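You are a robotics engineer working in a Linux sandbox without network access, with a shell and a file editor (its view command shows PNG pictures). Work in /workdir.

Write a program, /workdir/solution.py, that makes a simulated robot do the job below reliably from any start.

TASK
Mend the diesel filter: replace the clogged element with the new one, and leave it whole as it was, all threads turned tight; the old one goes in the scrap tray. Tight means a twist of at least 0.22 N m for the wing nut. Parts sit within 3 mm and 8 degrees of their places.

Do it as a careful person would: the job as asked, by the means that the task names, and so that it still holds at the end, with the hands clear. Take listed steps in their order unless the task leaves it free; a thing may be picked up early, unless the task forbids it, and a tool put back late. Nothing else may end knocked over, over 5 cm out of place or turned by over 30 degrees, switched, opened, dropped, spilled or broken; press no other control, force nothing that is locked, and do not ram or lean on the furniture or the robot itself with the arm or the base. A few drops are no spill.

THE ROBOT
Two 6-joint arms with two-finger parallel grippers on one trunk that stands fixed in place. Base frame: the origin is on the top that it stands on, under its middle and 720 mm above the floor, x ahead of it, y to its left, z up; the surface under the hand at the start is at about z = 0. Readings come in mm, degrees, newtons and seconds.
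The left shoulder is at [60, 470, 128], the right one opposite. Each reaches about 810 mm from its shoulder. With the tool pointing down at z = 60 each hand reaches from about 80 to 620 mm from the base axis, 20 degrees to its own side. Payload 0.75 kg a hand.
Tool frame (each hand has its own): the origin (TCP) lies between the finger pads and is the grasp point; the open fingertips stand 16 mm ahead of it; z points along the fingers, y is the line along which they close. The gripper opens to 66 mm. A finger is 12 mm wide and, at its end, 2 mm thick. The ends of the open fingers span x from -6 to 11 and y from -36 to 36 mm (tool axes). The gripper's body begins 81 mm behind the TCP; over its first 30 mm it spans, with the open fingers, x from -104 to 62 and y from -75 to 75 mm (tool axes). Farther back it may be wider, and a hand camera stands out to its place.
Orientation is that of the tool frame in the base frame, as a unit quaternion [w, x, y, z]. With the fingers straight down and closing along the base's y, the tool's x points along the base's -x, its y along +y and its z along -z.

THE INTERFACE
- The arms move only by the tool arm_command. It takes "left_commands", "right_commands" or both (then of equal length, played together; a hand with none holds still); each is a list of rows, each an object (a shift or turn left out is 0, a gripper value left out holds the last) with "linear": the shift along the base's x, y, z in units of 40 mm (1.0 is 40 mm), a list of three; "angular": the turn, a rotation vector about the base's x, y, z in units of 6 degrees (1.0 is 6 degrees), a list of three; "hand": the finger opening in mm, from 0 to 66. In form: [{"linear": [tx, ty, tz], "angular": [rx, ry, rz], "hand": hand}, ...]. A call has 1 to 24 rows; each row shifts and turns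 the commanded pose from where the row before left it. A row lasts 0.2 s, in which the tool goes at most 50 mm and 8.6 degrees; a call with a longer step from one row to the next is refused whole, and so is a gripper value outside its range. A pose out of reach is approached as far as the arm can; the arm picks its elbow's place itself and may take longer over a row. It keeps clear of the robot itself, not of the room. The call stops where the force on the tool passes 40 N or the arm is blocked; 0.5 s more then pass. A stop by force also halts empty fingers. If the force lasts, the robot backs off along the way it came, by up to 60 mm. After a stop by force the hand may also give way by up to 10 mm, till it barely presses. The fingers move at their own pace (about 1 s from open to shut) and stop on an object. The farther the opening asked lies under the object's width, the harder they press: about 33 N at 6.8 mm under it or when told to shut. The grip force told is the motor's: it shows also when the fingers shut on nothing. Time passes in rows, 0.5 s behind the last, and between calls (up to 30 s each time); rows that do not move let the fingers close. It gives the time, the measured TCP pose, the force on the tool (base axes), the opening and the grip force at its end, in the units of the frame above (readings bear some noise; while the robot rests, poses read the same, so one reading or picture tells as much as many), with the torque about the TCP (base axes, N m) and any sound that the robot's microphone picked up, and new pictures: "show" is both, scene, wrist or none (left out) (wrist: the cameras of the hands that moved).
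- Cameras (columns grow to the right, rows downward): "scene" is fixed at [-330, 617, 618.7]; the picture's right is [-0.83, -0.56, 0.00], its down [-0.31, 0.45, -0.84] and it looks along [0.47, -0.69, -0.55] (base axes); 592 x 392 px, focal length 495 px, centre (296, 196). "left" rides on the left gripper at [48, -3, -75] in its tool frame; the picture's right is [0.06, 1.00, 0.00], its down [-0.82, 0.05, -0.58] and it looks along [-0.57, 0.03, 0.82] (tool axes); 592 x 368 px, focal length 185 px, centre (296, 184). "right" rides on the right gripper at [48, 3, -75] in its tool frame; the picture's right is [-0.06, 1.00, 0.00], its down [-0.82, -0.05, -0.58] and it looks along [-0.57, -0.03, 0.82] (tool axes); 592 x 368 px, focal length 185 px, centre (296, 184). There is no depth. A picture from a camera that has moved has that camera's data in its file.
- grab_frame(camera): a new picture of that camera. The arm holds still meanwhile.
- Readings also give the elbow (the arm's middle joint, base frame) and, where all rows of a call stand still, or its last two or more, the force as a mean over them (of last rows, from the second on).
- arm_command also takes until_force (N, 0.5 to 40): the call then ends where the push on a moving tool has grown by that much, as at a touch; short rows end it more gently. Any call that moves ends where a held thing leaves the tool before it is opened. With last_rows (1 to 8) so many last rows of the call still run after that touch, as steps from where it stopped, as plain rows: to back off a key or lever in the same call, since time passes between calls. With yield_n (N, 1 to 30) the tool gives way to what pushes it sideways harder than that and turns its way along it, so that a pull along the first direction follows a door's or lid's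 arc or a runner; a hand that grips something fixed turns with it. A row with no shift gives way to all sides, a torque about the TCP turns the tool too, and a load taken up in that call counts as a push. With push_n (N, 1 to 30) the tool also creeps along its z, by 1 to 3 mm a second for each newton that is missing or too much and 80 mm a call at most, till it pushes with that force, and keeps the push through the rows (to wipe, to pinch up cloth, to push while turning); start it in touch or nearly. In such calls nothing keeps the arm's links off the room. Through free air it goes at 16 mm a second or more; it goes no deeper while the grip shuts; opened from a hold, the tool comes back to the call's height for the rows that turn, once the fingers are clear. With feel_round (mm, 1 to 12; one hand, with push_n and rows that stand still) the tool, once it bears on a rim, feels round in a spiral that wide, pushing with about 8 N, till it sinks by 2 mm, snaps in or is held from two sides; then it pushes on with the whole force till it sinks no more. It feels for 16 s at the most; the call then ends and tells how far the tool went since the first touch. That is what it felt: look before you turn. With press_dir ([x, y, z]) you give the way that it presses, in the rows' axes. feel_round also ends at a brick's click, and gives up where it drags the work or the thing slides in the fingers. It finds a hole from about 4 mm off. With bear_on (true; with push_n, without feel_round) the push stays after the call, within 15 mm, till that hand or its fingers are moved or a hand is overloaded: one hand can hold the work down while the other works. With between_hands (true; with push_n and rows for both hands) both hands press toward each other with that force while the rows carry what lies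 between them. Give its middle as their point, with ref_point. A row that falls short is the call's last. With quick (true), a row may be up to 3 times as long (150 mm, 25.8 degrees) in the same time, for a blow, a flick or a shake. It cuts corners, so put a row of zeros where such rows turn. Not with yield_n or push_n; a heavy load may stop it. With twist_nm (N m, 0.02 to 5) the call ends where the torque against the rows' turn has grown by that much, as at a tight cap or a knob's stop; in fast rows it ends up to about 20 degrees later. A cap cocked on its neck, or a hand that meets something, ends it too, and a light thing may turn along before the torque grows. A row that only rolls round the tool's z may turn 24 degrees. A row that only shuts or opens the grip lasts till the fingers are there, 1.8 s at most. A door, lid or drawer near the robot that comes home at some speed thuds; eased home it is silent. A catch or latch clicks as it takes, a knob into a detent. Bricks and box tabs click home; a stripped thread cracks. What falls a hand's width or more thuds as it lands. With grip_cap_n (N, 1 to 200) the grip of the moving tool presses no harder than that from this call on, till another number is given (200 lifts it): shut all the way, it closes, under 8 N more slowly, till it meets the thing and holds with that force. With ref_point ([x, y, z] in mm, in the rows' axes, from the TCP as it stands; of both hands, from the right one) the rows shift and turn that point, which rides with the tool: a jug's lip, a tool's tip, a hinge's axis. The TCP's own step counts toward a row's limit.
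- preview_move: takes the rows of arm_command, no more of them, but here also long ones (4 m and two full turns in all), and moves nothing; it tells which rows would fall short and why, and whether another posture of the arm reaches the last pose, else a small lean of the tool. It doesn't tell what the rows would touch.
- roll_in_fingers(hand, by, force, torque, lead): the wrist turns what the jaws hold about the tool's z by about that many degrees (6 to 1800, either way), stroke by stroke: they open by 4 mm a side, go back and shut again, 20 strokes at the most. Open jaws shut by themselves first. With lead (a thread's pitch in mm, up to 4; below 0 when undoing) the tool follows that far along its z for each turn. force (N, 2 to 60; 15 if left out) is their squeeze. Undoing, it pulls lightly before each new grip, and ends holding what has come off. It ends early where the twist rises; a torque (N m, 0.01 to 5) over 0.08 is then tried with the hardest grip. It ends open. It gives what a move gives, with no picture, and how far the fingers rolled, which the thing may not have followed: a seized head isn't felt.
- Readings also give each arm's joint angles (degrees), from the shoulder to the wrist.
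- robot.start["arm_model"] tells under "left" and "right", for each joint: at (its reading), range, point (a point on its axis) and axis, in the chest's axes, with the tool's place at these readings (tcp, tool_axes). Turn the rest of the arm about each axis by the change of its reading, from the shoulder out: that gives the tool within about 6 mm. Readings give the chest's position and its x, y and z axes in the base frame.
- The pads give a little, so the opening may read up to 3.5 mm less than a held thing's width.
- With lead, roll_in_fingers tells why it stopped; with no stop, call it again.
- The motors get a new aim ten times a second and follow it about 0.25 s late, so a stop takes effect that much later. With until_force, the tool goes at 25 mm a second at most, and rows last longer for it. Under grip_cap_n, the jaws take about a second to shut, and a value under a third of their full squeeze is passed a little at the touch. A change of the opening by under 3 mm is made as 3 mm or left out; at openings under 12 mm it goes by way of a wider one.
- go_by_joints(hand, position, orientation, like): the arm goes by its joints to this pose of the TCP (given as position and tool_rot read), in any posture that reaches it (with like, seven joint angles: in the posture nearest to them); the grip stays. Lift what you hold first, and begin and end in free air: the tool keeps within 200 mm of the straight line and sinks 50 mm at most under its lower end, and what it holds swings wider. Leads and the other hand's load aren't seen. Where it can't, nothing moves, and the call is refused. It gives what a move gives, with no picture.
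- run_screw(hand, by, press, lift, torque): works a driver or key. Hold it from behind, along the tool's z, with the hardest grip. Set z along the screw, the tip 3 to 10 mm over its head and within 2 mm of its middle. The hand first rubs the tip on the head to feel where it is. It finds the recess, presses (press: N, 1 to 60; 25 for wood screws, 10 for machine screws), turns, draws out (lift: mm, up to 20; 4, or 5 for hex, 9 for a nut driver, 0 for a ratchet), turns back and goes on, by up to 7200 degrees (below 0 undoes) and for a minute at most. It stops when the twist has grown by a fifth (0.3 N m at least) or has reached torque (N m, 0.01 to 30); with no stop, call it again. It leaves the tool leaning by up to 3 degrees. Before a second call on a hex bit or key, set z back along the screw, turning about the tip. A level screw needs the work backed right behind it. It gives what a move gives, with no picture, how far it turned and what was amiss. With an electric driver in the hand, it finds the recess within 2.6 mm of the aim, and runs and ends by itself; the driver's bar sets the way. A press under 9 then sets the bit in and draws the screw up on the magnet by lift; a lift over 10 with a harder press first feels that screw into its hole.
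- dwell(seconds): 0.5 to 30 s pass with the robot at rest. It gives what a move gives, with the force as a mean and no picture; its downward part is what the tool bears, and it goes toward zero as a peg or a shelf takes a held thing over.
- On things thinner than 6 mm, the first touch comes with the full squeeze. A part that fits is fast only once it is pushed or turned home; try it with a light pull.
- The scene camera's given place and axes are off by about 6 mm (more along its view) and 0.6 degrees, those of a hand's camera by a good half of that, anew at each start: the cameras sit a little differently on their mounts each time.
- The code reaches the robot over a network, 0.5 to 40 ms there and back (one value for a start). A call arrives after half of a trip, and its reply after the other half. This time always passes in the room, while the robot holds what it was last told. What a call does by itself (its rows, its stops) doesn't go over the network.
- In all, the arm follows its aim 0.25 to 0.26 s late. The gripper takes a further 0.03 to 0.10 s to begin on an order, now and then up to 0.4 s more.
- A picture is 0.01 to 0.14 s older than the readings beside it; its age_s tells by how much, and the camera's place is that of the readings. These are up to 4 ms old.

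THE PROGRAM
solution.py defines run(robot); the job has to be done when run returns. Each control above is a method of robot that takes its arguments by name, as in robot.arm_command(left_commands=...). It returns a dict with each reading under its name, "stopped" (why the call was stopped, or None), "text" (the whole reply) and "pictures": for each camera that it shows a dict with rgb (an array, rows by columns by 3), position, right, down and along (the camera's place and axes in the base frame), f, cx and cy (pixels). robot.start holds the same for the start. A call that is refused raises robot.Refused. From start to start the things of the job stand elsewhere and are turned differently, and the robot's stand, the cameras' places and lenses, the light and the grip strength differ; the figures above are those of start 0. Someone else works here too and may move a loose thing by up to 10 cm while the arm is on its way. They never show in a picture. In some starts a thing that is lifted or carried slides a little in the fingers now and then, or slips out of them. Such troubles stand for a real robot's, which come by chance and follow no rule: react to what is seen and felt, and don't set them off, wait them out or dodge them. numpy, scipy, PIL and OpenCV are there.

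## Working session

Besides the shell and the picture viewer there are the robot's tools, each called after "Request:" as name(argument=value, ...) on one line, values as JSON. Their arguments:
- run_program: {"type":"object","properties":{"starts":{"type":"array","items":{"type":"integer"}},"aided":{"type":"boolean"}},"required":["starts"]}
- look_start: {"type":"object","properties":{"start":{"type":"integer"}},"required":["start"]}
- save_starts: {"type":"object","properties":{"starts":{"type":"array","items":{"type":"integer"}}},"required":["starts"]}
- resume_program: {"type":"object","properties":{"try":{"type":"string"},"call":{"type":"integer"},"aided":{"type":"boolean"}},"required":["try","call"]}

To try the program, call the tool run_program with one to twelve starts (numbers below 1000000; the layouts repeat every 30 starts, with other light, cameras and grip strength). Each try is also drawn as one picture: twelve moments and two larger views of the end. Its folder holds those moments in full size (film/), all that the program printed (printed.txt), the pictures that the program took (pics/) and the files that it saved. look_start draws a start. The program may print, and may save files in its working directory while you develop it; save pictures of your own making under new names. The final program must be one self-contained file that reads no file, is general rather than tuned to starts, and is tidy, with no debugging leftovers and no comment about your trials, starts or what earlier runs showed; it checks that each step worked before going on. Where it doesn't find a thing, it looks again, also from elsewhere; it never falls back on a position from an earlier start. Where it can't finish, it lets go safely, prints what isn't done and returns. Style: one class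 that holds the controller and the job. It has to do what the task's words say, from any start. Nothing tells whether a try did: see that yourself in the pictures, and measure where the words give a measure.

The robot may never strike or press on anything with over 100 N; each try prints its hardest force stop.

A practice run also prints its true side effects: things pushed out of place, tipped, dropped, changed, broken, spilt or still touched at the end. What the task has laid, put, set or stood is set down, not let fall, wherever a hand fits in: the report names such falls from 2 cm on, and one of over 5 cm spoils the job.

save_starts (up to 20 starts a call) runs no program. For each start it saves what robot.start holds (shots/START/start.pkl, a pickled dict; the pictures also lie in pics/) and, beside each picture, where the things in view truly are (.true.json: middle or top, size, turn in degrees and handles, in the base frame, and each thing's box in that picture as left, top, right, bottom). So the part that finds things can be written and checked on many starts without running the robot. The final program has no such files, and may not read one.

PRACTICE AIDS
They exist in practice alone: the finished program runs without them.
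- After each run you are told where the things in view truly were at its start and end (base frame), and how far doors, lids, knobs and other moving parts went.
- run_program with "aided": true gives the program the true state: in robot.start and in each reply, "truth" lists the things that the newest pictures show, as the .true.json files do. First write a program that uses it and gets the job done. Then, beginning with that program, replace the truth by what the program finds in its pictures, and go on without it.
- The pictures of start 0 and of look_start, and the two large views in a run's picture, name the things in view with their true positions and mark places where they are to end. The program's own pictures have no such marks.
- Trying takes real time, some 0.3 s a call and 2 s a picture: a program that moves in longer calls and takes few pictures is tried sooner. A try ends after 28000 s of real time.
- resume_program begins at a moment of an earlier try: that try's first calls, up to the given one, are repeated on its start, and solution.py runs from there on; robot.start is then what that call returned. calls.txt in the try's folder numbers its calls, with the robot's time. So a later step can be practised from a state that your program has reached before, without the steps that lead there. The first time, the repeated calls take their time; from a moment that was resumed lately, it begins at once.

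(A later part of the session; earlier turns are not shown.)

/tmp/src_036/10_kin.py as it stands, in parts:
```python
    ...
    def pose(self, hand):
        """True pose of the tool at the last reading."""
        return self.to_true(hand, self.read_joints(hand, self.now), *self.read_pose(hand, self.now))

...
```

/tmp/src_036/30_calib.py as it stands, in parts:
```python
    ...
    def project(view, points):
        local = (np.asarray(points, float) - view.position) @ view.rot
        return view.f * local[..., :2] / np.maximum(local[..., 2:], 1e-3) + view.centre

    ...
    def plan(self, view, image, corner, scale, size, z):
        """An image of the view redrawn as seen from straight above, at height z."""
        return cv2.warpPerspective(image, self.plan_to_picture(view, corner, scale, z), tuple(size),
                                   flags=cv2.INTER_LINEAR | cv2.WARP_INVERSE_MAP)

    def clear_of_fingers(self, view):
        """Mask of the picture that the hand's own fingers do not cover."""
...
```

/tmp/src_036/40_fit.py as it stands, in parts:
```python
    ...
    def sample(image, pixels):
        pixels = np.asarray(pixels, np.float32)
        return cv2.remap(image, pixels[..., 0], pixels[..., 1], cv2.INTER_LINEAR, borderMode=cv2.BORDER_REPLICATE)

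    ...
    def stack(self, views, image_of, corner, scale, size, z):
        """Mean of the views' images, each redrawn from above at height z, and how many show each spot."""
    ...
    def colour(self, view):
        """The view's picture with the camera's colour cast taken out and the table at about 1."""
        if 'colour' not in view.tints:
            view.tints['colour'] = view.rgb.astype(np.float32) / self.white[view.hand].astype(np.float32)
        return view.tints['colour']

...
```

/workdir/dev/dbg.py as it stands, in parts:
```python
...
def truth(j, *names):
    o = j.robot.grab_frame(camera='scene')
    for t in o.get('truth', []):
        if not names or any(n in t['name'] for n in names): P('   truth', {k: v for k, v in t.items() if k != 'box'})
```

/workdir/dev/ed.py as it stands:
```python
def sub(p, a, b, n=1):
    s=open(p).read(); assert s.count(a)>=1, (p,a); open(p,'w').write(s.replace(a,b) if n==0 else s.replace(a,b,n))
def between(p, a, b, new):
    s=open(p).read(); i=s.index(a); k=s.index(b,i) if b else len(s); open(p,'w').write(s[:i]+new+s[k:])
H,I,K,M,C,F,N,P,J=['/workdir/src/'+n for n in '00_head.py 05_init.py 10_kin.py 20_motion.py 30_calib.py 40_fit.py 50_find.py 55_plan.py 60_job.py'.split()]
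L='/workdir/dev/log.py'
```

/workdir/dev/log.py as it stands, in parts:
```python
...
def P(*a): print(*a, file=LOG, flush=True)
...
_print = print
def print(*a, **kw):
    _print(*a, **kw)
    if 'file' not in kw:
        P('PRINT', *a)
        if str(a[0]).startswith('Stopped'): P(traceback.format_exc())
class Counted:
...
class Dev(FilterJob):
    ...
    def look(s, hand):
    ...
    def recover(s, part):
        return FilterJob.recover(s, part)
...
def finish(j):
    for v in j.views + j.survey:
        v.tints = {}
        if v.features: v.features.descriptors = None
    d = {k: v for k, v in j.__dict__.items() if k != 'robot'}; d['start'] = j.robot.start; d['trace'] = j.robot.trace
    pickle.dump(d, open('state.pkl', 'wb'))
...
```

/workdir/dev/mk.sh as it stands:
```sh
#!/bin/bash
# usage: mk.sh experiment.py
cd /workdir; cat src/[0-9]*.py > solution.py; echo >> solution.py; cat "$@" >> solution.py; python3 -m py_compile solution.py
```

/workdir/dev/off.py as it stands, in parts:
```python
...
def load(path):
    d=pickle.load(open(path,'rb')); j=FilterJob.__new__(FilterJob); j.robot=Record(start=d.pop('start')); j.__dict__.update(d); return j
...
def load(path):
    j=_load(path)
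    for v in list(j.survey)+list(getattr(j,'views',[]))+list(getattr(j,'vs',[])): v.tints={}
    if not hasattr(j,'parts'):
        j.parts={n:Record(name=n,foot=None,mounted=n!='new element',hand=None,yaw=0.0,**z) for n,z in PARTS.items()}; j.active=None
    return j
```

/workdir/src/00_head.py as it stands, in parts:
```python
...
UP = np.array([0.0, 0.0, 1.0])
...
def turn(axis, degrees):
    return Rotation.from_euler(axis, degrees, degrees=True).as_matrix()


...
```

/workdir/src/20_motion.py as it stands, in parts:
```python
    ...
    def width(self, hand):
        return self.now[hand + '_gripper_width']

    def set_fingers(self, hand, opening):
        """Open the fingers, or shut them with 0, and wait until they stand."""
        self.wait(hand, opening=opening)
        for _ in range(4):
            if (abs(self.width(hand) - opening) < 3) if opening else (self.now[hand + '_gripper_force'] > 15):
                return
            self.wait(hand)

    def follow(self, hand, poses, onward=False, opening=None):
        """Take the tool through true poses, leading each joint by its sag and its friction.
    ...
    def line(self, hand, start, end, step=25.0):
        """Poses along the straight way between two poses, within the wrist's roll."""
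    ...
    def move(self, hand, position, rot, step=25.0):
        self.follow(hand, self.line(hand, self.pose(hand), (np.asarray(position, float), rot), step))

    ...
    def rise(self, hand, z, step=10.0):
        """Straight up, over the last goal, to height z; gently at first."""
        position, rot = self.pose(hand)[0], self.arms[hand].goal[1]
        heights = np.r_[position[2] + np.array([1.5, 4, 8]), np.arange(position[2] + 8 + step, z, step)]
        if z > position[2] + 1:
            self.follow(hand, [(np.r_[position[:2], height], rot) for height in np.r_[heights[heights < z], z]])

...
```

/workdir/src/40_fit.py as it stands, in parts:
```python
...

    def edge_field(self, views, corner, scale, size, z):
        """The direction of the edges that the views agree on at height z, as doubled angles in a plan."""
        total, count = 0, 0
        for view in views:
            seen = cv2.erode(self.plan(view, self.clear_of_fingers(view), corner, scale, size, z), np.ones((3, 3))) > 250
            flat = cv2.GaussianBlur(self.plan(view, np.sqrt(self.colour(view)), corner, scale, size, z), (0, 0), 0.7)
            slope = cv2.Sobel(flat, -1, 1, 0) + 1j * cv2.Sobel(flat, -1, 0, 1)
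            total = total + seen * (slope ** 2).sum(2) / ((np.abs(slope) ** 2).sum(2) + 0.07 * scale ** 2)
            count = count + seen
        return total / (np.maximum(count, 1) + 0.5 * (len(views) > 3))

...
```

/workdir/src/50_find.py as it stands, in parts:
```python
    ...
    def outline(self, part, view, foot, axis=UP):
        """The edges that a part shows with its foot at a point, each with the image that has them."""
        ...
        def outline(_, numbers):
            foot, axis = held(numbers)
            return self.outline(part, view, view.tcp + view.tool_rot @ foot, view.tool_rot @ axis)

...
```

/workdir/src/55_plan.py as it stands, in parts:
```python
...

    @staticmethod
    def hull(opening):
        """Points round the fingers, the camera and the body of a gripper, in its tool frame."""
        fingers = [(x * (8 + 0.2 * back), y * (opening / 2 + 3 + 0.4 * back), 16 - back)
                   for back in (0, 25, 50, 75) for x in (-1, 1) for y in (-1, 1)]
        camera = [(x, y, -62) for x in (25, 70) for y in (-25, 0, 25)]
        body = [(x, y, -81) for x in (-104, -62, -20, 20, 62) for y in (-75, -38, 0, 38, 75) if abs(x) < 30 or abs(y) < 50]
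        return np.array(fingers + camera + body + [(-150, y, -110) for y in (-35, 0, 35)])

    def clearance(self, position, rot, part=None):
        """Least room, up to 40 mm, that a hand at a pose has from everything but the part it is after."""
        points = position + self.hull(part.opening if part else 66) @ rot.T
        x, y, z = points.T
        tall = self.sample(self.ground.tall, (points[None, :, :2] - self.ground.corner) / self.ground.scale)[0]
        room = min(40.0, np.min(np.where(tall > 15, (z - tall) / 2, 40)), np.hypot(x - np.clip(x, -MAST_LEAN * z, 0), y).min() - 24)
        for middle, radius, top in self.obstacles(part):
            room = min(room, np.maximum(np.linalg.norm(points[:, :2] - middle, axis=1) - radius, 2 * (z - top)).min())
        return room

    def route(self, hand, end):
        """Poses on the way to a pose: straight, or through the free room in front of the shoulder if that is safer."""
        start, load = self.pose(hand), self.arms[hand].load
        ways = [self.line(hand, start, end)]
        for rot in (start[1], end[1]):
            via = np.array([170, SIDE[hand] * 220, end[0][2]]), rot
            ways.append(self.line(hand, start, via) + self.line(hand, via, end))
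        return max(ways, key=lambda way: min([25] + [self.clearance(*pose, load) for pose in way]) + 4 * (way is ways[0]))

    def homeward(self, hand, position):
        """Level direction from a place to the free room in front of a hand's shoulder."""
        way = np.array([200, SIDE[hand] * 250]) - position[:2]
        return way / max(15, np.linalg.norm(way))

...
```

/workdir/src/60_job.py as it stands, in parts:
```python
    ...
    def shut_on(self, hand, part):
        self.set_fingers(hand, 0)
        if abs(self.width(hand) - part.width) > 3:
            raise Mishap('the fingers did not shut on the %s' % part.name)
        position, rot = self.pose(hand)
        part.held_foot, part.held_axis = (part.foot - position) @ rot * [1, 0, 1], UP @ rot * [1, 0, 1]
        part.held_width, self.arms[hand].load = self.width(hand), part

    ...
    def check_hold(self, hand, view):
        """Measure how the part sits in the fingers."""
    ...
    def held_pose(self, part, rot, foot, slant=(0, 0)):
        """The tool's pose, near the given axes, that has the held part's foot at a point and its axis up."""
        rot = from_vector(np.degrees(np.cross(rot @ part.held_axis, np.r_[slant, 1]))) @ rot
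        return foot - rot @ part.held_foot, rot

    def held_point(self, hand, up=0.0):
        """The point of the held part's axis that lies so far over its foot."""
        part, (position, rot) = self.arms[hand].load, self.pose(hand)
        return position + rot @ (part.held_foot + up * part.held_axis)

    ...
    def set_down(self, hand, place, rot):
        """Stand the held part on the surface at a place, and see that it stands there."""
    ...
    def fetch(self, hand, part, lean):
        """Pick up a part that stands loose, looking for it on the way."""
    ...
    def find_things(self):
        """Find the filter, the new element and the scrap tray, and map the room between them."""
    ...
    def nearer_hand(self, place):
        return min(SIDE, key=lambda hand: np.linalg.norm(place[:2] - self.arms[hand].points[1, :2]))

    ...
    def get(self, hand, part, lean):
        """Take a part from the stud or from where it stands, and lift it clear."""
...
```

```bash
cd /workdir; cat src/60_job.py
```

```text
    # ------------------------------------------------------------------ handling

    def stand_by(self, hand):
        """Put a hand out of the other's way."""
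        end = np.array([235, SIDE[hand] * 335, 295]), DOWN
        if self.ground is None:
            return self.move(hand, *end, step=35)
        self.rise(hand, TRAVEL + 15)
        self.follow(hand, self.route(hand, end))

    def travel(self, hand, place, rot, opening=None):
        """Up to where the hand and its load clear everything, and across to a place."""
        if self.active not in (None, hand):
            self.stand_by(self.active)
        self.active, load = hand, self.arms[hand].load
        z = TRAVEL if load is None else self.carry_height(load)
        self.rise(hand, z)
        self.take_aim(hand)
        self.follow(hand, self.route(hand, (np.r_[place[:2], z], rot)), opening=opening)

    def look_round(self, hand, place):
        """Views of a place from several sides."""
        views, heading, load = [], self.heading(hand, place), self.arms[hand].load
        for offset in (-110, 0, 110):
            rot = pointing_down(heading + offset)
            position = np.r_[place[:2], TRAVEL if load is None else self.carry_height(load)] - 10 * rot[:, 0]
            for _ in range(30):
                if self.stretch(hand, position, rot) > WRIST_REACH or self.clearance(position, rot, load) < 12:
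                    position[:2] += 15 * self.homeward(hand, position)
            self.travel(hand, position, rot, 66 if load is None else None)
            views.append(self.look(hand))
        return views

    def find_stud(self, hand):
        """Measure the stud's place afresh from above it, following the filter if it has moved; gives the view."""
        rot = self.arms[hand].goal[1]
        for least_share in (0.5, 0.35, 0.35):
            view = self.look(hand)
            stud, share = self.fit_stud([view], self.stud)
            if share >= least_share:
                self.stud = stud
                return view
            self.stud = self.spot_filter(self.look_round(hand, self.stud), self.stud, 120)[0]
            self.travel(hand, self.stud, rot)
        raise Trouble('the filter does not show')

    def find_tray(self, hand):
        """Check the scrap tray's place from above it, and look round if it has moved; tells whether it has."""
        views, before = [self.look(hand)], self.tray.middle
        for _ in range(3):
            tray, likeness = self.spot_tray(views, before - 220, (440, 440))
            moved = np.linalg.norm(tray.middle - before) > 12
            if likeness > 0.37 and (len(views) > 1 or not moved):
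                self.tray = tray
                return moved
            views += self.look_round(hand, tray.middle if likeness > 0.37 else before)
        raise Trouble('the scrap tray does not show')

    def sight(self, hand, part, rot):
        """Look at a loose part from just above it: it has to stand upright where it is thought to be."""
        self.move(hand, part.foot + (part.height + 55) * UP, rot, step=15)
        views = [self.look(hand)]
        foot, likeness = self.spot_part(part, views, part.foot, 8)
        if likeness < part.shows:
            raise Mishap('the %s does not stand where it should' % part.name)
        part.foot = self.fit_part(part, views, foot)
        if part.name == 'wing nut':
            part.yaw = self.wing_direction(views, part.foot)[0] - 90

    def search(self, hand, part):
        """Find a loose part, first round the place where it last was and then farther off."""
        last, views = part.foot, []
        for shift, reach in (((0, 0), 130), ((70, 70), 200), ((-70, 70), 250)):
            views += self.look_round(hand, last[:2] + np.array(shift) * [1, SIDE[hand]])
            foot, likeness = max((self.spot_part(part, views, np.r_[last[:2], level], reach) for level in (0, 9)),
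                                 key=lambda entry: entry[1])
            if likeness > 0.8 * part.shows:
                part.foot = self.fit_part(part, views, foot, rise=4)
                part.foot[2] = np.clip(part.foot[2], 0, 12) * (part.foot[2] > 2.5)
                if part.name == 'wing nut':
                    part.yaw = self.wing_direction(views, part.foot)[0] - 90
                return
        raise Trouble('the %s does not show' % part.name)

    def grasp(self, hand, part, rot):
        """Come down round a part and shut the fingers on it."""
        z = part.foot[2] + part.grip
        self.poise(hand, np.r_[part.foot[:2], max(z + 6, part.foot[2] + part.height + 22)], rot)
        if part.name == 'washer' and not part.mounted:
            self.sink(hand, z + 5, stride=10)
            if self.sink(hand, z - 6):
                self.relax(hand)
        elif self.sink(hand, z, stride=15):
            raise Mishap('the fingers met something beside the %s' % part.name)
        self.shut_on(hand, part)

    def relax(self, hand):
        """Stop pressing down, but stay where the hand rests."""
        position = self.pose(hand)[0]
        self.move(hand, position + 0.4 * UP, self.arms[hand].goal[1])
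        if self.pose(hand)[0][2] > position[2] + 1.2:
            self.sink(hand, position[2] + 0.4)

    def shut_on(self, hand, part):
        self.set_fingers(hand, 0)
        if abs(self.width(hand) - part.width) > 3:
            raise Mishap('the fingers did not shut on the %s' % part.name)
        position, rot = self.pose(hand)
        part.held_foot, part.held_axis = (part.foot - position) @ rot * [1, 0, 1], UP @ rot * [1, 0, 1]
        part.held_width, self.arms[hand].load = self.width(hand), part

    def let_go(self, hand):
        """Stop pressing and open the fingers round the part that they hold."""
        part = self.arms[hand].load
        self.relax(hand)
        part.foot, self.arms[hand].load = self.held_point(hand), None
        self.set_fingers(hand, part.opening)

    def check_hold(self, hand, view):
        """Measure how the part sits in the fingers."""
        part = self.arms[hand].load
        foot, axis, share = self.fit_held(view, part)
        if share > 0.45:
            part.held_foot = foot
            if part.height > 50 or axis @ part.held_axis < np.cos(np.radians(3)):
                part.held_axis = axis

    def held_pose(self, part, rot, foot, slant=(0, 0)):
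        """The tool's pose, near the given axes, that has the held part's foot at a point and its axis up."""
        rot = from_vector(np.degrees(np.cross(rot @ part.held_axis, np.r_[slant, 1]))) @ rot
        return foot - rot @ part.held_foot, rot

    def held_point(self, hand, up=0.0):
        """The point of the held part's axis that lies so far over its foot."""
        part, (position, rot) = self.arms[hand].load, self.pose(hand)
        return position + rot @ (part.held_foot + up * part.held_axis)

    def lower(self, hand, height, stride=1.0):
        """Lower the held part's foot to a height, or until it rests; tells whether it rests."""
        return self.sink(hand, self.pose(hand)[0][2] - self.held_point(hand)[2] + height, stride)

    def set_down(self, hand, place, rot):
        """Stand the held part on the surface at a place, and see that it stands there."""
        part = self.arms[hand].load
        self.travel(hand, place, rot)
        self.check_hold(hand, self.look(hand))
        position, rot = self.held_pose(part, rot, place)
        self.move(hand, position + 25 * UP, rot, step=20)
        self.move(hand, position + 6 * UP, rot, step=5)
        self.sink(hand, position[2] - 14)
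        self.let_go(hand)
        part.foot[2] = place[2]
        self.rise(hand, part.foot[2] + part.height + 25)
        self.sight(hand, part, rot)

    def fetch(self, hand, part, lean):
        """Pick up a part that stands loose, looking for it on the way."""
        wings = [part.yaw, part.yaw + 180] if part.name == 'wing nut' else None
        if not wings:
            lean = max(lean, self.lean_for(hand, np.r_[part.foot[:2], self.carry_height(part)]))
        rot = pointing_down(self.best_yaw(hand, part, part.foot, lean, wings)[0], lean)
        self.travel(hand, part.foot, rot, part.opening)
        self.sight(hand, part, rot)
        if wings:
            rot = pointing_down(self.yaw(hand) + wrap(part.yaw - self.yaw(hand), 180))
        self.grasp(hand, part, rot)

    # ------------------------------------------------------------------ parts on the stud

    def stud_lean(self, hand, part):
        """The lean that a hand needs to hold a part over the stud."""
        return self.lean_for(hand, np.r_[self.stud, self.carry_height(part)])

    def stud_rot(self, hand, lean):
        return pointing_down(self.heading(hand, self.stud), lean)

    def inspect(self, hand, part):
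        """Look whether a part is on the stud; tells whether it also is down on its seat."""
        self.travel(hand, self.stud, self.stud_rot(hand, self.lean_for(hand, np.r_[self.stud, TRAVEL])))
        views = [self.find_stud(hand)]
        foot, likeness = self.spot_part(part, views, np.r_[self.stud, part.seat], 4)
        part.mounted = likeness > part.shows
        if part.mounted and part.name == 'cover':
            height = self.fit_part(part, views, foot, rise=4)[2]
            foot[2] = height if height > part.seat + 4 else part.seat
        if part.mounted:
            part.foot = foot
        return part.mounted and foot[2] == part.seat

    def take_off(self, hand, part, lean):
        """Take hold of a part that is on the stud."""
        rot = self.stud_rot(hand, lean)
        self.travel(hand, self.stud, rot, part.opening)
        self.find_stud(hand)
        part.foot = np.r_[self.stud, part.foot[2]]
        self.grasp(hand, part, rot)

    def find_tip(self, hand, rot):
        """Bring the held part's hole onto the stud's tip, feeling for it in a spiral."""
        part = self.arms[hand].load
        self.travel(hand, self.stud, rot)
        self.check_hold(hand, self.find_stud(hand))
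        if part.gate < STUD_TOP:
            self.poise(hand, *self.held_pose(part, rot, np.r_[self.stud, STUD_TOP + 4]), within=1.0)
            if self.lower(hand, part.gate + 14, stride=20):
                raise Mishap('the %s does not go over the element' % part.name)
        for offset in SPIRAL[:14]:
            self.poise(hand, *self.held_pose(part, rot, np.r_[self.stud + offset, part.gate + 5]), drop=5)
            if not self.lower(hand, part.gate - 6) or part.name == 'wing nut':
                return
            self.rise(hand, self.pose(hand)[0][2] + 6)
            self.check_hold(hand, self.look(hand))
        raise Mishap('the %s does not go over the stud' % part.name)

    def slide_home(self, hand, rot):
        """Lower a part that is on the stud to its seat; where it catches, swing its other end in a spiral."""
        part, hole = self.arms[hand].load, STUD_TOP - self.arms[hand].load.gate
        xy = self.held_point(hand, hole)[:2]
        for offset in SPIRAL[1:12]:
            if not self.lower(hand, part.seat + 10, stride=12):
                self.lower(hand, part.seat - 8)
            height = self.held_point(hand)[2]
            if height < part.seat + 3.5:
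                return
            self.rise(hand, self.pose(hand)[0][2] + 4)
            slant = offset / part.height * (part.height > 50)
            foot = np.r_[xy - hole * slant + 0.5 * offset * (part.height < 50), height + 3]
            self.poise(hand, *self.held_pose(part, rot, foot, slant), drop=2, within=0.6)
        raise Mishap('the %s does not go down to its seat' % part.name)

    # ------------------------------------------------------------------ the wing nut

    def nut_yaws(self, hand):
        """The half turn in which the gripper's long side stays away from the mast."""
        return -SIDE[hand] * 10 - 90, -SIDE[hand] * 10 + 90

    def reach_nut(self, hand, least_yaw):
        """Bring the open hand over the nut on the stud; gives the yaw, from the least one on, that takes its wings."""
        nut, (low, high), views = self.parts['wing nut'], self.nut_yaws(hand), []
        for yaw in (low + 15, high - 15):
            self.travel(hand, self.stud, pointing_down(yaw), nut.opening)
            views.append(self.find_stud(hand))
        nut.foot[:2] = self.stud
        yaw = least_yaw + (self.wing_direction(views, nut.foot)[0] - 90 - least_yaw) % 180
        self.travel(hand, self.stud, pointing_down(yaw))
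        return yaw

    def grip_nut(self, hand, yaw):
        """Take the nut on the stud by the ends of its wings, near a yaw; gives the yaw."""
        nut = self.parts['wing nut']
        self.arms[hand].load = None
        self.set_fingers(hand, nut.opening)
        if abs(yaw - self.yaw(hand)) > 5:
            self.roll(hand, yaw - self.yaw(hand))
        view = self.find_stud(hand)
        nut.foot[:2] = self.stud
        heading, clearness = self.wing_direction([view], nut.foot)
        error = wrap(heading - 90 - yaw, 180)
        if clearness > 0.3 and abs(error) > 25:
            raise Mishap('the wing nut has not turned with the fingers')
        if clearness > 0.3 and abs(error) > 6:
            yaw += error
            self.roll(hand, error)
        self.poise(hand, nut.foot + nut.grip * UP, pointing_down(yaw), drop=5, within=0.5)
        self.shut_on(hand, nut)
        return yaw

    def turn_nut(self, hand, angle):
        climb = angle / 360 * PITCH
        self.roll(hand, angle, climb)
        self.parts['wing nut'].foot[2] += climb

    def nut_is_free(self, hand):
        """Pull lightly: a nut that is off its thread comes up."""
        position, rot = self.pose(hand)
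        self.move(hand, position + 2 * UP, rot, step=1.0)
        for _ in range(6):
            if self.now[hand + '_force'][2] < -7:
                break
            if self.pose(hand)[0][2] > position[2] + 3.5:
                return True
            self.glide(hand, 1.2 * UP)
        self.move(hand, position, rot, step=1.5)
        return False

    def twist(self, hand):
        """Torque against a clockwise turn, the wrist's own friction included."""
        return self.now[hand + '_ft_torque'][2]

    def unscrew_nut(self, hand):
        """Turn the nut off its thread, half a turn at a time; it ends in the fingers."""
        nut, (low, high) = self.parts['wing nut'], self.nut_yaws(hand)
        yaw = self.reach_nut(hand, low - 20)
        for _ in range(14):
            self.turn_nut(hand, high - self.grip_nut(hand, yaw))
            yaw = self.yaw(hand) - 180
            if nut.foot[2] > nut.seat + 5.1 and self.nut_is_free(hand):
                return
        raise Trouble('the wing nut does not come off')

    def start_nut(self, hand):
        """Set the nut on the stud and turn it till a light pull shows that it has taken the thread."""
        nut = self.parts['wing nut']
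        self.fetch(hand, nut, 0)
        for _ in range(4):
            self.find_tip(hand, pointing_down(self.nut_yaws(hand)[1]))
            self.roll(hand, -180)
            if not self.nut_is_free(hand):
                nut.foot, nut.mounted = np.r_[self.stud, nut.gate - 0.5], True
                return
        raise Mishap('the wing nut does not take the thread')

    def tighten_nut(self, hand, yaw):
        """Turn the nut down, in ever smaller steps as the twist grows, until it is tight."""
        nut, low = self.parts['wing nut'], self.nut_yaws(hand)[0]
        friction, twist = [], 0.0
        for _ in range(14):
            left, slipping = self.grip_nut(hand, yaw) - low, False
            while left > 1 and not slipping:
                running = nut.foot[2] > nut.seat + 1.7 and twist < 0.1
                angle = min(left, 45 if running else np.clip((TIGHTEN_TO - twist) / 0.025, 2.5, 10))
                self.turn_nut(hand, -angle)
                left -= angle
                reading = self.twist(hand)
                friction += [reading] * int(running)
                twist = max(twist - 0.03, reading - min(0.1, np.median(friction or [0.1])))
                slipping = self.width(hand) < nut.held_width - 0.8
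                if twist >= (TIGHT + 0.03 if slipping else TIGHTEN_TO):
                    self.roll(hand, 2)
                    return self.let_go(hand)
            yaw = low + 20 + (self.yaw(hand) - low - 20) % 180
        raise Trouble('the wing nut does not get tight')

    # ------------------------------------------------------------------ the job

    def survey_table(self, lift, twist):
        """Look over the table with both hands, so much higher and turned, and calibrate them by the pictures."""
        for hand, side in SIDE.items():
            for x, y, z, yaw, pitch, roll in ((170, 160, 270, 0, 0, 0), (170, 70, 215, 65, 0, 0), (150, 50, 215, 0, 0, -14),
                                              (170, 70, 215, -65, 0, 0), (60, 210, 240, -120, 0, 0), (110, 280, 215, -170, 0, 0),
                                              (100, 240, 210, 0, 18, 0), (190, 260, 190, -20, 0, 8)):
                rot = turn('x', side * roll) @ turn('z', side * (yaw + twist)) @ turn('y', pitch) @ DOWN
                try:
                    self.move(hand, [x, side * y, z + lift], rot, step=35)
                except Mishap:
                    self.take_aim(hand)
                self.add_to_survey(self.look(hand))
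            self.stand_by(hand)
            self.set_white(hand)
        return self.calibrate()

    def find_things(self):
        """Find the filter, the new element and the scrap tray, and map the room between them."""
        element, corner, size = self.parts['new element'], np.array([-80.0, -420.0]), (450, 840)
        for hand in SIDE:
            self.guess_aim(hand)
            self.stand_by(hand)
            self.take_aim(hand)
        for lift, twist in ((0, 0), (20, 15), (10, -15)):
            misfit = self.survey_table(lift, twist)
            self.stud, filter_likeness = self.spot_filter(self.survey, np.array([190, 0]), 160)
            self.tray, tray_likeness = self.spot_tray(self.survey, corner, size)
            spot, likeness = self.peak(self.likeness(element, self.survey, corner, 1.5, (300, 560), 9), corner, 1.5)
            if misfit < 1 and filter_likeness > 0.5 and tray_likeness > 0.37 and likeness > 0.4:
                for part in self.parts.values():
                    part.foot = np.r_[self.stud, part.seat] if part.mounted else np.r_[spot, 9]
                return self.map_ground()
        raise Trouble('the filter, the new element or the scrap tray does not show')

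    def nearer_hand(self, place):
        return min(SIDE, key=lambda hand: np.linalg.norm(place[:2] - self.arms[hand].points[1, :2]))

    def hand_for(self, part):
        """The hand that reaches both a part and the stud with less strain."""
        places = [np.r_[xy, self.carry_height(part)] for xy in (part.foot[:2], self.stud)]
        return min(SIDE, key=lambda hand: sum(max(0, self.stretch(hand, place, DOWN) - 480) ** 2 for place in places))

    def plan_parking(self, part):
        """The hand that takes a part off the filter, its lean, and the place and the tool's axes to stand it at."""
        plans = []
        for hand in SIDE:
            lean = self.stud_lean(hand, part)
            if lean == 0 or part.name == 'cover' or hand == self.nearer_hand(self.stud):
                lean = lean if part.name == 'cover' else 0
                cost, foot, yaw = self.parking_spot(hand, part, lean)
                if foot is not None:
                    cost += 3 * lean + 15 * (hand != self.active) + 40 * (hand != self.nearer_hand(self.stud))
                    plans.append((cost, hand, lean, foot, pointing_down(yaw, lean)))
        if not plans:
            raise Trouble('there is no room for the %s' % part.name)
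        return min(plans, key=lambda plan: plan[0])[1:]

    def get(self, hand, part, lean):
        """Take a part from the stud or from where it stands, and lift it clear."""
        if not part.mounted:
            self.fetch(hand, part, lean)
        elif part.name == 'wing nut':
            self.unscrew_nut(hand)
        else:
            self.take_off(hand, part, lean)
        part.mounted = False
        self.rise(hand, self.carry_height(part), step=8)

    def strip(self, part):
        """Take a part off the filter and stand it on the table."""
        if part.mounted:
            hand, lean, place, rot = self.plan_parking(part)
            self.get(hand, part, lean)
            self.set_down(hand, place, rot)

    def scrap(self, part):
        """Stand the old element in the middle of the scrap tray."""
        hand = self.nearer_hand(self.tray.middle)
        if part.mounted or not self.in_tray(part.foot[:2], part.radius):
            lean = self.stud_lean(hand, part)
            self.get(hand, part, lean)
            for _ in range(3):
                place = np.r_[self.tray.middle, 4]
                rot = pointing_down(self.best_yaw(hand, part, place, lean)[0], lean)
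                self.travel(hand, place, rot)
                if not self.find_tray(hand):
                    break
            self.set_down(hand, place, rot)
        self.travel(hand, part.foot, pointing_down(self.best_yaw(hand, part, part.foot, 0)[0]))
        self.find_tray(hand)
        if not self.in_tray(part.foot[:2], part.radius):
            raise Mishap('the old element is not in the scrap tray')

    def mount(self, part):
        """Put a part on the stud, down on its seat."""
        if part.mounted and part.foot[2] == part.seat:
            return
        hand = self.hand_for(part)
        lean = self.stud_lean(hand, part) if part.height > 50 else 0
        self.get(hand, part, lean)
        self.find_tip(hand, self.stud_rot(hand, lean))
        self.slide_home(hand, self.stud_rot(hand, lean))
        self.let_go(hand)
        if not self.inspect(hand, part):
            raise Mishap('the %s is not on its seat' % part.name)

    def fasten(self, nut):
        """Screw the wing nut on, tight."""
        hand = self.hand_for(nut)
        if nut.mounted:
            yaw = self.reach_nut(hand, self.nut_yaws(hand)[0] + 20)
        else:
            self.start_nut(hand)
            yaw = self.yaw(hand) + 180
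        self.tighten_nut(hand, yaw)
        if not self.inspect(hand, nut):
            raise Mishap('the wing nut is not on its seat')

    def empty_hand(self, hand):
        """Stand whatever a hand holds on the table; a nut that is on its thread stays there."""
        part = self.arms[hand].load
        if part is None:
            self.set_fingers(hand, min(66, self.width(hand) + 15))
        elif part.mounted:
            self.let_go(hand)
        else:
            lean = np.degrees(np.arcsin(-part.held_axis[0]))
            _, foot, yaw = self.parking_spot(hand, part, lean)
            if foot is None:
                raise Trouble('there is no room for the %s' % part.name)
            self.set_down(hand, foot, pointing_down(yaw, lean))

    def recover(self, part):
        """After a mishap: stand a part that is still held, or find where it has got to."""
        hand = self.active
        if self.arms[hand].load is not None:
            return self.empty_hand(hand)
        self.set_fingers(hand, part.opening)
        if part.mounted or np.linalg.norm(part.foot[:2] - self.stud) < 15:
            was_mounted, height = part.mounted, part.foot[2]
            self.inspect(hand, part)
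            if part.mounted and part.name == 'wing nut':
                part.foot[2] = height if was_mounted else part.gate
        if not part.mounted:
            self.search(hand, part)

    def persist(self, step, part):
        """Do a step, and take it up again after each mishap."""
        for attempt in range(6):
            try:
                if attempt:
                    self.recover(part)
                return step(part)
            except Mishap as mishap:
                print('Trying again: %s.' % mishap)
        raise Trouble('the %s could not be handled' % part.name)

    def withdraw(self):
        """End with the fingers empty and the hands clear of the work."""
        for _ in range(3):
            try:
                if self.active is not None:
                    self.empty_hand(self.active)
                    self.stand_by(self.active)
                return
            except Trouble as trouble:
                print('While withdrawing: %s.' % trouble)

    def run(self):
        steps = [(self.strip, name, 'take off the ' + name) for name in ('wing nut', 'washer', 'cover', 'spring')]
        steps += [(self.scrap, 'old element', 'put the old element in the scrap tray')]
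        steps += [(self.mount, name, 'put on the ' + name) for name in ('new element', 'spring', 'cover', 'washer')]
        steps += [(self.fasten, 'wing nut', 'screw the wing nut tight')]
        try:
            self.find_things()
            while steps:
                self.persist(steps[0][0], self.parts[steps[0][1]])
                steps.pop(0)
            print('The filter is mended and the old element is in the scrap tray.')
        except Exception as trouble:
            print('Stopped: %s. Not done: %s.' % (trouble, '; '.join(words for _, _, words in steps)))
        self.withdraw()


def run(robot):
    FilterJob(robot).run()
```

```bash
cd /workdir; cat > /tmp/a.py <<'E'
exec(open('/workdir/dev/off.py').read())
ims=[]
for run in ('038_start10','038_start29'):
    j=load('runs/%s/state.pkl'%run); seen=set()
    for i,v in enumerate(j.views):
        if v.load and (v.load[0],v.stack[0]) not in seen and (run.endswith('10') and v.stack[0].startswith(('mount','fasten','scrap')) or v.load[0]=='new element'):
            seen.add((v.load[0],v.stack[0])); ims.append(cv2.resize(v.rgb[60:330,170:420],None,fx=1.5,fy=1.5,interpolation=cv2.INTER_CUBIC)); print(run,i,v.load)
            if v.load[0]=='new element': print(v.truth['new element'], v.tcp)
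cv2.imwrite('/tmp/m.png',np.vstack([np.hstack((ims+[ims[0]*0]*4)[k:k+4]) for k in (0,4)])[...,::-1])
E
python3 /tmp/a.py
```

```text
038_start10 40 ('old element', array([-0.06,  0.  , 49.38]), array([ 0., -0., -1.]))
038_start10 45 ('new element', array([ 6.31, -0.  , 50.4 ]), array([-0.14,  0.  , -0.99]))
{'name': 'new element', 'centre': [230.0, -31.0, 182.0], 'size': [46.0, 44.0, 60.0], 'yaw': 174.0, 'tilt': 0, 'foot_top_z': [151.0, 212.0]} [227.99 -29.89 202.12]
038_start10 49 ('spring', array([ 0.38,  0.  , 19.38]), array([ 0., -0., -1.]))
038_start10 52 ('cover', array([ 0.17,  0.  , 68.2 ]), array([-0., -0., -1.]))
038_start10 55 ('washer', array([-1.57, -0.  , 18.63]), array([-0., -0., -1.]))
038_start10 58 ('wing nut', array([ 0.01, -0.  , 21.93]), array([-0., -0., -1.]))
038_start29 45 ('new element', array([ 1.28, -0.  , 49.58]), array([-0.03,  0.  , -1.  ]))
{'name': 'new element', 'centre': [135.0, 26.0, 179.0], 'size': [46.0, 44.0, 60.0], 'yaw': -148.0, 'tilt': 26, 'foot_top_z': [139.0, 220.0]} [131.7   33.23 208.59]
038_start29 57 ('new element', array([ 1.28, -0.  , 49.58]), array([-0.03,  0.  , -1.  ]))
{'name': 'new element', 'centre': [210.0, -333.0, 178.0], 'size': [46.0, 44.0, 60.0], 'yaw': -135.0, 'tilt': 25, 'foot_top_z': [137.0, 218.0]} [ 209.71 -323.42  205.93]
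```

View /tmp/m.png

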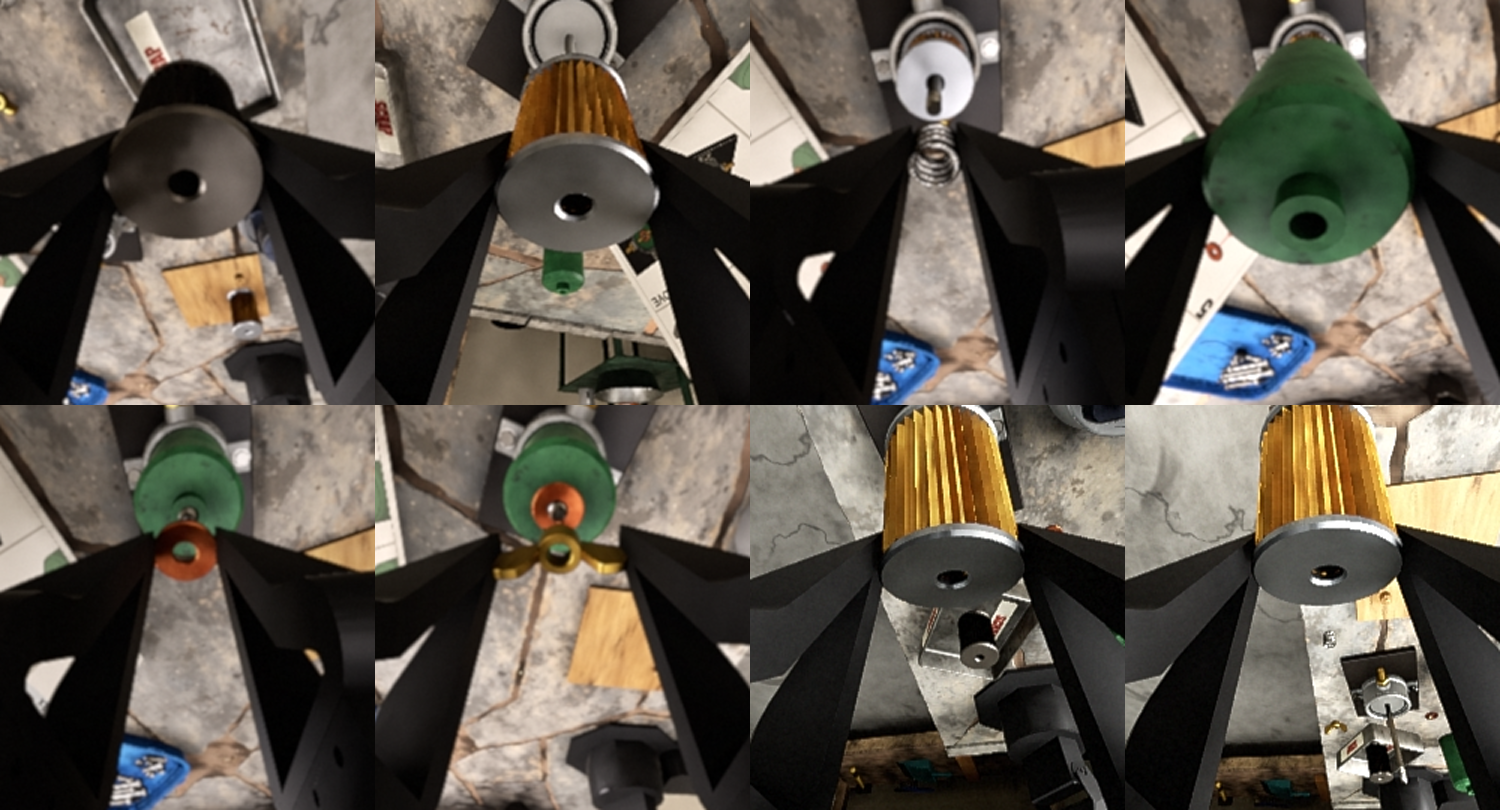

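```bash
cd /workdir; cp -r src /tmp/src_038; cat > /tmp/e.py <<'E'
exec(open('/workdir/dev/ed.py').read())
between(F,"    def edge_field(","    @staticmethod\n    def match_shape",'''    @staticmethod
    def edge_directions(image, floor):
        """The direction of an image's edges as doubled angles, of length near 1 where an edge stands over the floor."""
        image = cv2.GaussianBlur(image, (0, 0), 0.7)
        slope = cv2.Sobel(image, -1, 1, 0) + 1j * cv2.Sobel(image, -1, 0, 1)
        return (slope ** 2).sum(2) / ((np.abs(slope) ** 2).sum(2) + floor)

    def edge_field(self, views, corner, scale, size, z):
        """The direction of the edges that the views agree on at height z, in a plan."""
        total, count = 0, 0
        for view in views:
            seen = cv2.erode(self.plan(view, self.clear_of_fingers(view), corner, scale, size, z), np.ones((3, 3))) > 250
            flat = self.plan(view, np.sqrt(self.colour(view)), corner, scale, size, z)
            total = total + seen * self.edge_directions(flat, 0.07 * scale ** 2)
            count = count + seen
        return total / (np.maximum(count, 1) + 0.5 * (len(views) > 3))

    def match_outline(self, view, outline, shifts):
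        """For each shift of an outline, how well the view's edges follow it."""
        if 'edges' not in view.tints:
            edges = self.edge_directions(np.sqrt(self.colour(view)), 0.03) * (self.clear_of_fingers(view) > 0)
            view.tints['edges'] = cv2.GaussianBlur(np.dstack([edges.real, edges.imag]).astype(np.float32), (0, 0), 0.7)
        points, along = (np.concatenate([contour[k] for _, contour in outline]) for k in (0, 1))
        pixels = self.project(view, points + shifts[:, None])
        way = (self.project(view, points + 0.1 * along + shifts[:, None]) - pixels) @ [1, 1j]
        return -np.mean(np.real(self.sample(view.tints['edges'], pixels) @ [1, 1j] * np.exp(-2j * np.angle(way))), 1)

''')
E
python3 /tmp/e.py; cat > /tmp/a.py <<'E'
exec(open('/workdir/dev/off.py').read())
def wide(self,view,part):
    shifts=np.array([(x,0,z) for x in np.arange(-12,12.1,0.8) for z in np.arange(-4,16.1,1.0)])
    res=[]
    for sw in range(-40,41,2):
        R=turn('y',sw); o=self.outline(part,view,view.tcp+view.tool_rot@R@part.held_foot,view.tool_rot@R@part.held_axis)
        s=self.match_outline(view,o,shifts@view.tool_rot.T); k=s.argmax(); res.append((s[k],sw,*shifts[k][[0,2]], s[(np.abs(shifts)<2.1).all(1)].max()))
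    return np.array(res)
for run in ('038_start10','038_start29','038_start46','038_start56'):
    j=load('runs/%s/state.pkl'%run); seen=set()
    for i,v in enumerate(j.views):
        if v.load and (v.load[0],v.stack[0],v.stack[-1][:5]) not in seen:
            seen.add((v.load[0],v.stack[0],v.stack[-1][:5]))
            p=j.parts[v.load[0]]; p.held_foot,p.held_axis=v.load[1:]; t0=time.time()
            r=wide(j,v,p); b=r[r[:,0].argmax()]; far=r[np.abs(r[:,1]-b[1])>9]; 
            print(run[-2:],i,'%-12s'%p.name,b[:4],'near %.2f'%r[np.abs(r[:,1])<3,4].max(),'far',far[far[:,0].argmax()][:4],'%.2fs'%(time.time()-t0))
E
python3 /tmp/a.py; python3 - <<'E'
import pickle
exec(open('/workdir/dev/off.py').read())
j=load('/workdir/runs/038_start10/state.pkl'); print(j.arms['left'].limits, j.arms['right'].limits)
E
```

```text
10 28 wing nut     [ 0.87 -4.   -3.2   5.  ] near 0.85 far [  0.85 -24.    -0.8    8.  ] 0.17s
10 31 washer       [  0.56 -16.     0.     8.  ] near 0.49 far [ 0.54 -6.   -1.6   7.  ] 0.17s
10 34 cover        [0.76 0.   0.   1.  ] near 0.76 far [  0.45 -18.    -8.    -1.  ] 0.33s
10 37 spring       [  0.53 -28.    -9.6   15.  ] near 0.21 far [  0.33 -38.    -6.4   16.  ] 0.16s
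10 40 old element  [ 0.63  0.   -0.8   2.  ] near 0.63 far [  0.53 -14.   -11.2   13.  ] 0.22s
10 41 old element  [ 0.61  0.   -1.6   2.  ] near 0.61 far [  0.52 -14.   -10.4   12.  ] 0.23s
10 45 new element  [ 0.56 -2.    0.    1.  ] near 0.56 far [  0.42  12.   -10.4    6.  ] 0.23s
10 49 spring       [  0.43 -26.    -8.    15.  ] near 0.15 far [  0.31 -36.   -12.    15.  ] 0.17s
10 52 cover        [ 0.62  0.   -1.6   0.  ] near 0.62 far [  0.39 -18.    -9.6   -1.  ] 0.34s
10 55 washer       [ 0.62 -6.   -2.4   8.  ] near 0.60 far [  0.61 -16.    -0.8   11.  ] 0.18s
10 58 wing nut     [ 0.69 -6.    0.    2.  ] near 0.67 far [  0.65 -26.     1.6    8.  ] 0.17s
29 28 wing nut     [ 0.74 -6.   -0.8   7.  ] near 0.73 far [  0.73 -28.     0.8   15.  ] 0.16s
29 31 washer       [  0.53 -12.    -6.4   16.  ] near 0.43 far [  0.53 -24.    -3.2   16.  ] 0.16s
29 34 cover        [0.74 0.   0.   1.  ] near 0.74 far [  0.47 -16.    -5.6    6.  ] 0.31s
29 37 spring       [  0.51 -24.    -4.8    8.  ] near 0.25 far [  0.5 -40.   -2.4   8. ] 0.17s
29 40 old element  [ 0.67  0.   -1.6   4.  ] near 0.67 far [  0.61 -16.   -10.4   13.  ] 0.21s
29 41 old element  [ 0.66  0.   -1.6   4.  ] near 0.65 far [  0.61 -16.   -10.4   13.  ] 0.21s
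29 45 new element  [ 0.54 26.    1.6  13.  ] near -0.01 far [ 0.41 36.   -3.2  16.  ] 0.21s
29 46 new element  [ 0.66 26.    2.4  12.  ] near -0.00 far [ 0.52 36.   -3.2  16.  ] 0.21s
29 57 new element  [ 0.57 24.    4.8  11.  ] near 0.01 far [ 0.5 34.  -0.8 15. ] 0.21s
46 28 wing nut     [ 0.69 -4.   -1.6   5.  ] near 0.67 far [  0.66 -22.     8.8   -4.  ] 0.21s
46 31 washer       [ 0.61 -2.   -4.    6.  ] near 0.58 far [  0.6 -12.   -4.    9. ] 0.25s
46 34 cover        [ 0.61  0.   -0.8   2.  ] near 0.61 far [  0.43 -18.    -9.6    1.  ] 0.35s
46 37 spring       [  0.45 -26.    -9.6   16.  ] near 0.24 far [  0.4 -38.   -9.6  16. ] 0.18s
46 40 old element  [0.59 0.   1.6  2.  ] near 0.59 far [  0.49 -14.    -6.4   11.  ] 0.22s
46 41 old element  [0.6 0.  1.6 1. ] near 0.60 far [  0.49 -14.    -6.4   11.  ] 0.21s
46 45 new element  [ 0.55 -2.    0.    1.  ] near 0.55 far [  0.48 -18.   -12.    13.  ] 0.22s
46 48 spring       [  0.42 -28.    -8.8   14.  ] near 0.22 far [  0.35 -38.     2.4    0.  ] 0.17s
46 51 cover        [ 0.59  0.   -4.    2.  ] near 0.47 far [ 0.34 10.   -9.6  16.  ] 0.34s
46 56 washer       [  0.61 -12.    -2.4   11.  ] near 0.56 far [ 0.6 -2.  -3.2  7. ] 0.17s
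46 59 wing nut     [ 0.68 -6.    0.    2.  ] near 0.66 far [  0.66 -38.     2.4   12.  ] 0.18s
56 28 wing nut     [ 0.85  0.   -2.4   4.  ] near 0.83 far [  0.82 -24.    -0.8   11.  ] 0.18s
56 31 washer       [ 0.63 -6.   -4.    8.  ] near 0.60 far [  0.62 -18.    -1.6    9.  ] 0.16s
56 34 cover        [ 0.72  0.   -0.8   1.  ] near 0.72 far [  0.39 -14.    -5.6    6.  ] 0.32s
56 37 spring       [  0.52 -26.    -8.    16.  ] near 0.30 far [  0.39   6.   -12.    16.  ] 0.17s
56 40 old element  [ 0.66  0.   -0.8   2.  ] near 0.66 far [  0.55 -14.    -8.     9.  ] 0.22s
56 41 old element  [ 0.69  0.   -0.8   1.  ] near 0.69 far [  0.51  14.   -12.     8.  ] 0.22s
56 45 new element  [ 0.55  0.   -0.8   1.  ] near 0.55 far [  0.4  16.  -12.    7. ] 0.22s
56 48 spring       [  0.49 -26.    -8.    16.  ] near 0.21 far [  0.34 -38.    -2.4   10.  ] 0.18s
56 51 cover        [ 0.68  0.   -0.8   1.  ] near 0.68 far [  0.48 -18.    -9.6    0.  ] 0.47s
[[-175.  175.]
 [-104.   70.]
 [   2.  178.]
 [-175.  175.]
 [-105.  126.]
 [-175.  175.]] [[-175.  175.]
 [-104.   70.]
 [   2.  178.]
 [-175.  175.]
 [-105.  126.]
 [-175.  175.]]
```

```bash
cd /workdir; cat > dev/exp_carry.py <<'E'

def run(robot):
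    j = Dev(Counted(robot)); j.views = []; j.names = []; j.snaps = {}; j.robot.job = j
    part = j.parts['new element']; log = []
    def wide(view):
        shifts = np.array([(x, 0, z) for x in np.arange(-12, 12.1, 0.8) for z in np.arange(-4, 20.1, 1.0)]); res = []
        for sw in range(-44, 45, 2):
            R = turn('y', sw); o = j.outline(part, view, view.tcp + view.tool_rot @ R @ part.held_foot, view.tool_rot @ R @ part.held_axis)
            s = j.match_outline(view, o, shifts @ view.tool_rot.T); k = s.argmax(); res.append((s[k], sw, shifts[k]))
        return max(res, key=lambda r: r[0])
    def note(tag):
        v = j.look(hand); t = v.truth.get('new element'); s, sw, sh = wide(v)
        if abs(sw) > 4 or np.abs(sh).max() > 4 or t and t['tilt'] > 4:
            log.append('%s t%.0f w%.1f fit %.2f sw %d sh %s true tilt %s dz %.0f' % (tag, j.now['time_s'], j.width(hand), s, sw, sh, t and t['tilt'], t['centre'][2] - j.held_point(hand, 30)[2] if t else 0))
            if abs(sw) > 4 or np.abs(sh).max() > 4:
                R = turn('y', sw); part.held_foot, part.held_axis = R @ part.held_foot + sh, R @ part.held_axis
                j.check_hold(hand, v); return True
    try:
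        j.find_things(); hand = j.nearer_hand(part.foot)
        j.fetch(hand, part, 0); rot = j.arms[hand].goal[1]; home = part.foot.copy()
        for cycle in range(10):
            try:
                j.rise(hand, 215, step=8); slid = note('up%d' % cycle)
                here = j.pose(hand)[0]; away = here + np.r_[140 * j.homeward(hand, here), 0]
                j.follow(hand, j.line(hand, (here, rot), (away, rot)) + j.line(hand, (away, rot), (here, rot)))
                slid = note('back%d' % cycle) or slid
                if slid:
                    j.set_down(hand, home, rot); j.fetch(hand, part, 0); rot = j.arms[hand].goal[1]
                else:
                    p, r = j.held_pose(part, rot, home)
                    j.follow(hand, j.line(hand, j.pose(hand), (p + 12 * UP, r), 20) + j.line(hand, (p + 12 * UP, r), (p + 0.5 * UP, r), 3))
                    part.foot, j.arms[hand].load = j.held_point(hand), None
                    j.set_fingers(hand, 52); j.move(hand, p + (part.grip - p[2] + home[2]) * UP, r); j.shut_on(hand, part)
            except Mishap as m:
                v = j.look(hand); t = v.truth.get('new element')
                log.append('cycle %d t%.0f %s at %s -> %s' % (cycle, j.now['time_s'], m, j.pose(hand)[0], t and (t['centre'], t['tilt'])))
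                j.recover(part); home = part.foot.copy(); j.fetch(hand, part, 0); rot = j.arms[hand].goal[1]
    except Exception as e: P(traceback.format_exc()); log.append('END %s' % e)
    _print('\n'.join(log) or 'nothing', j.now['time_s'])
    finish(j)
E
bash dev/mk.sh dev/log.py dev/exp_carry.py
```

```text
(no output)
```

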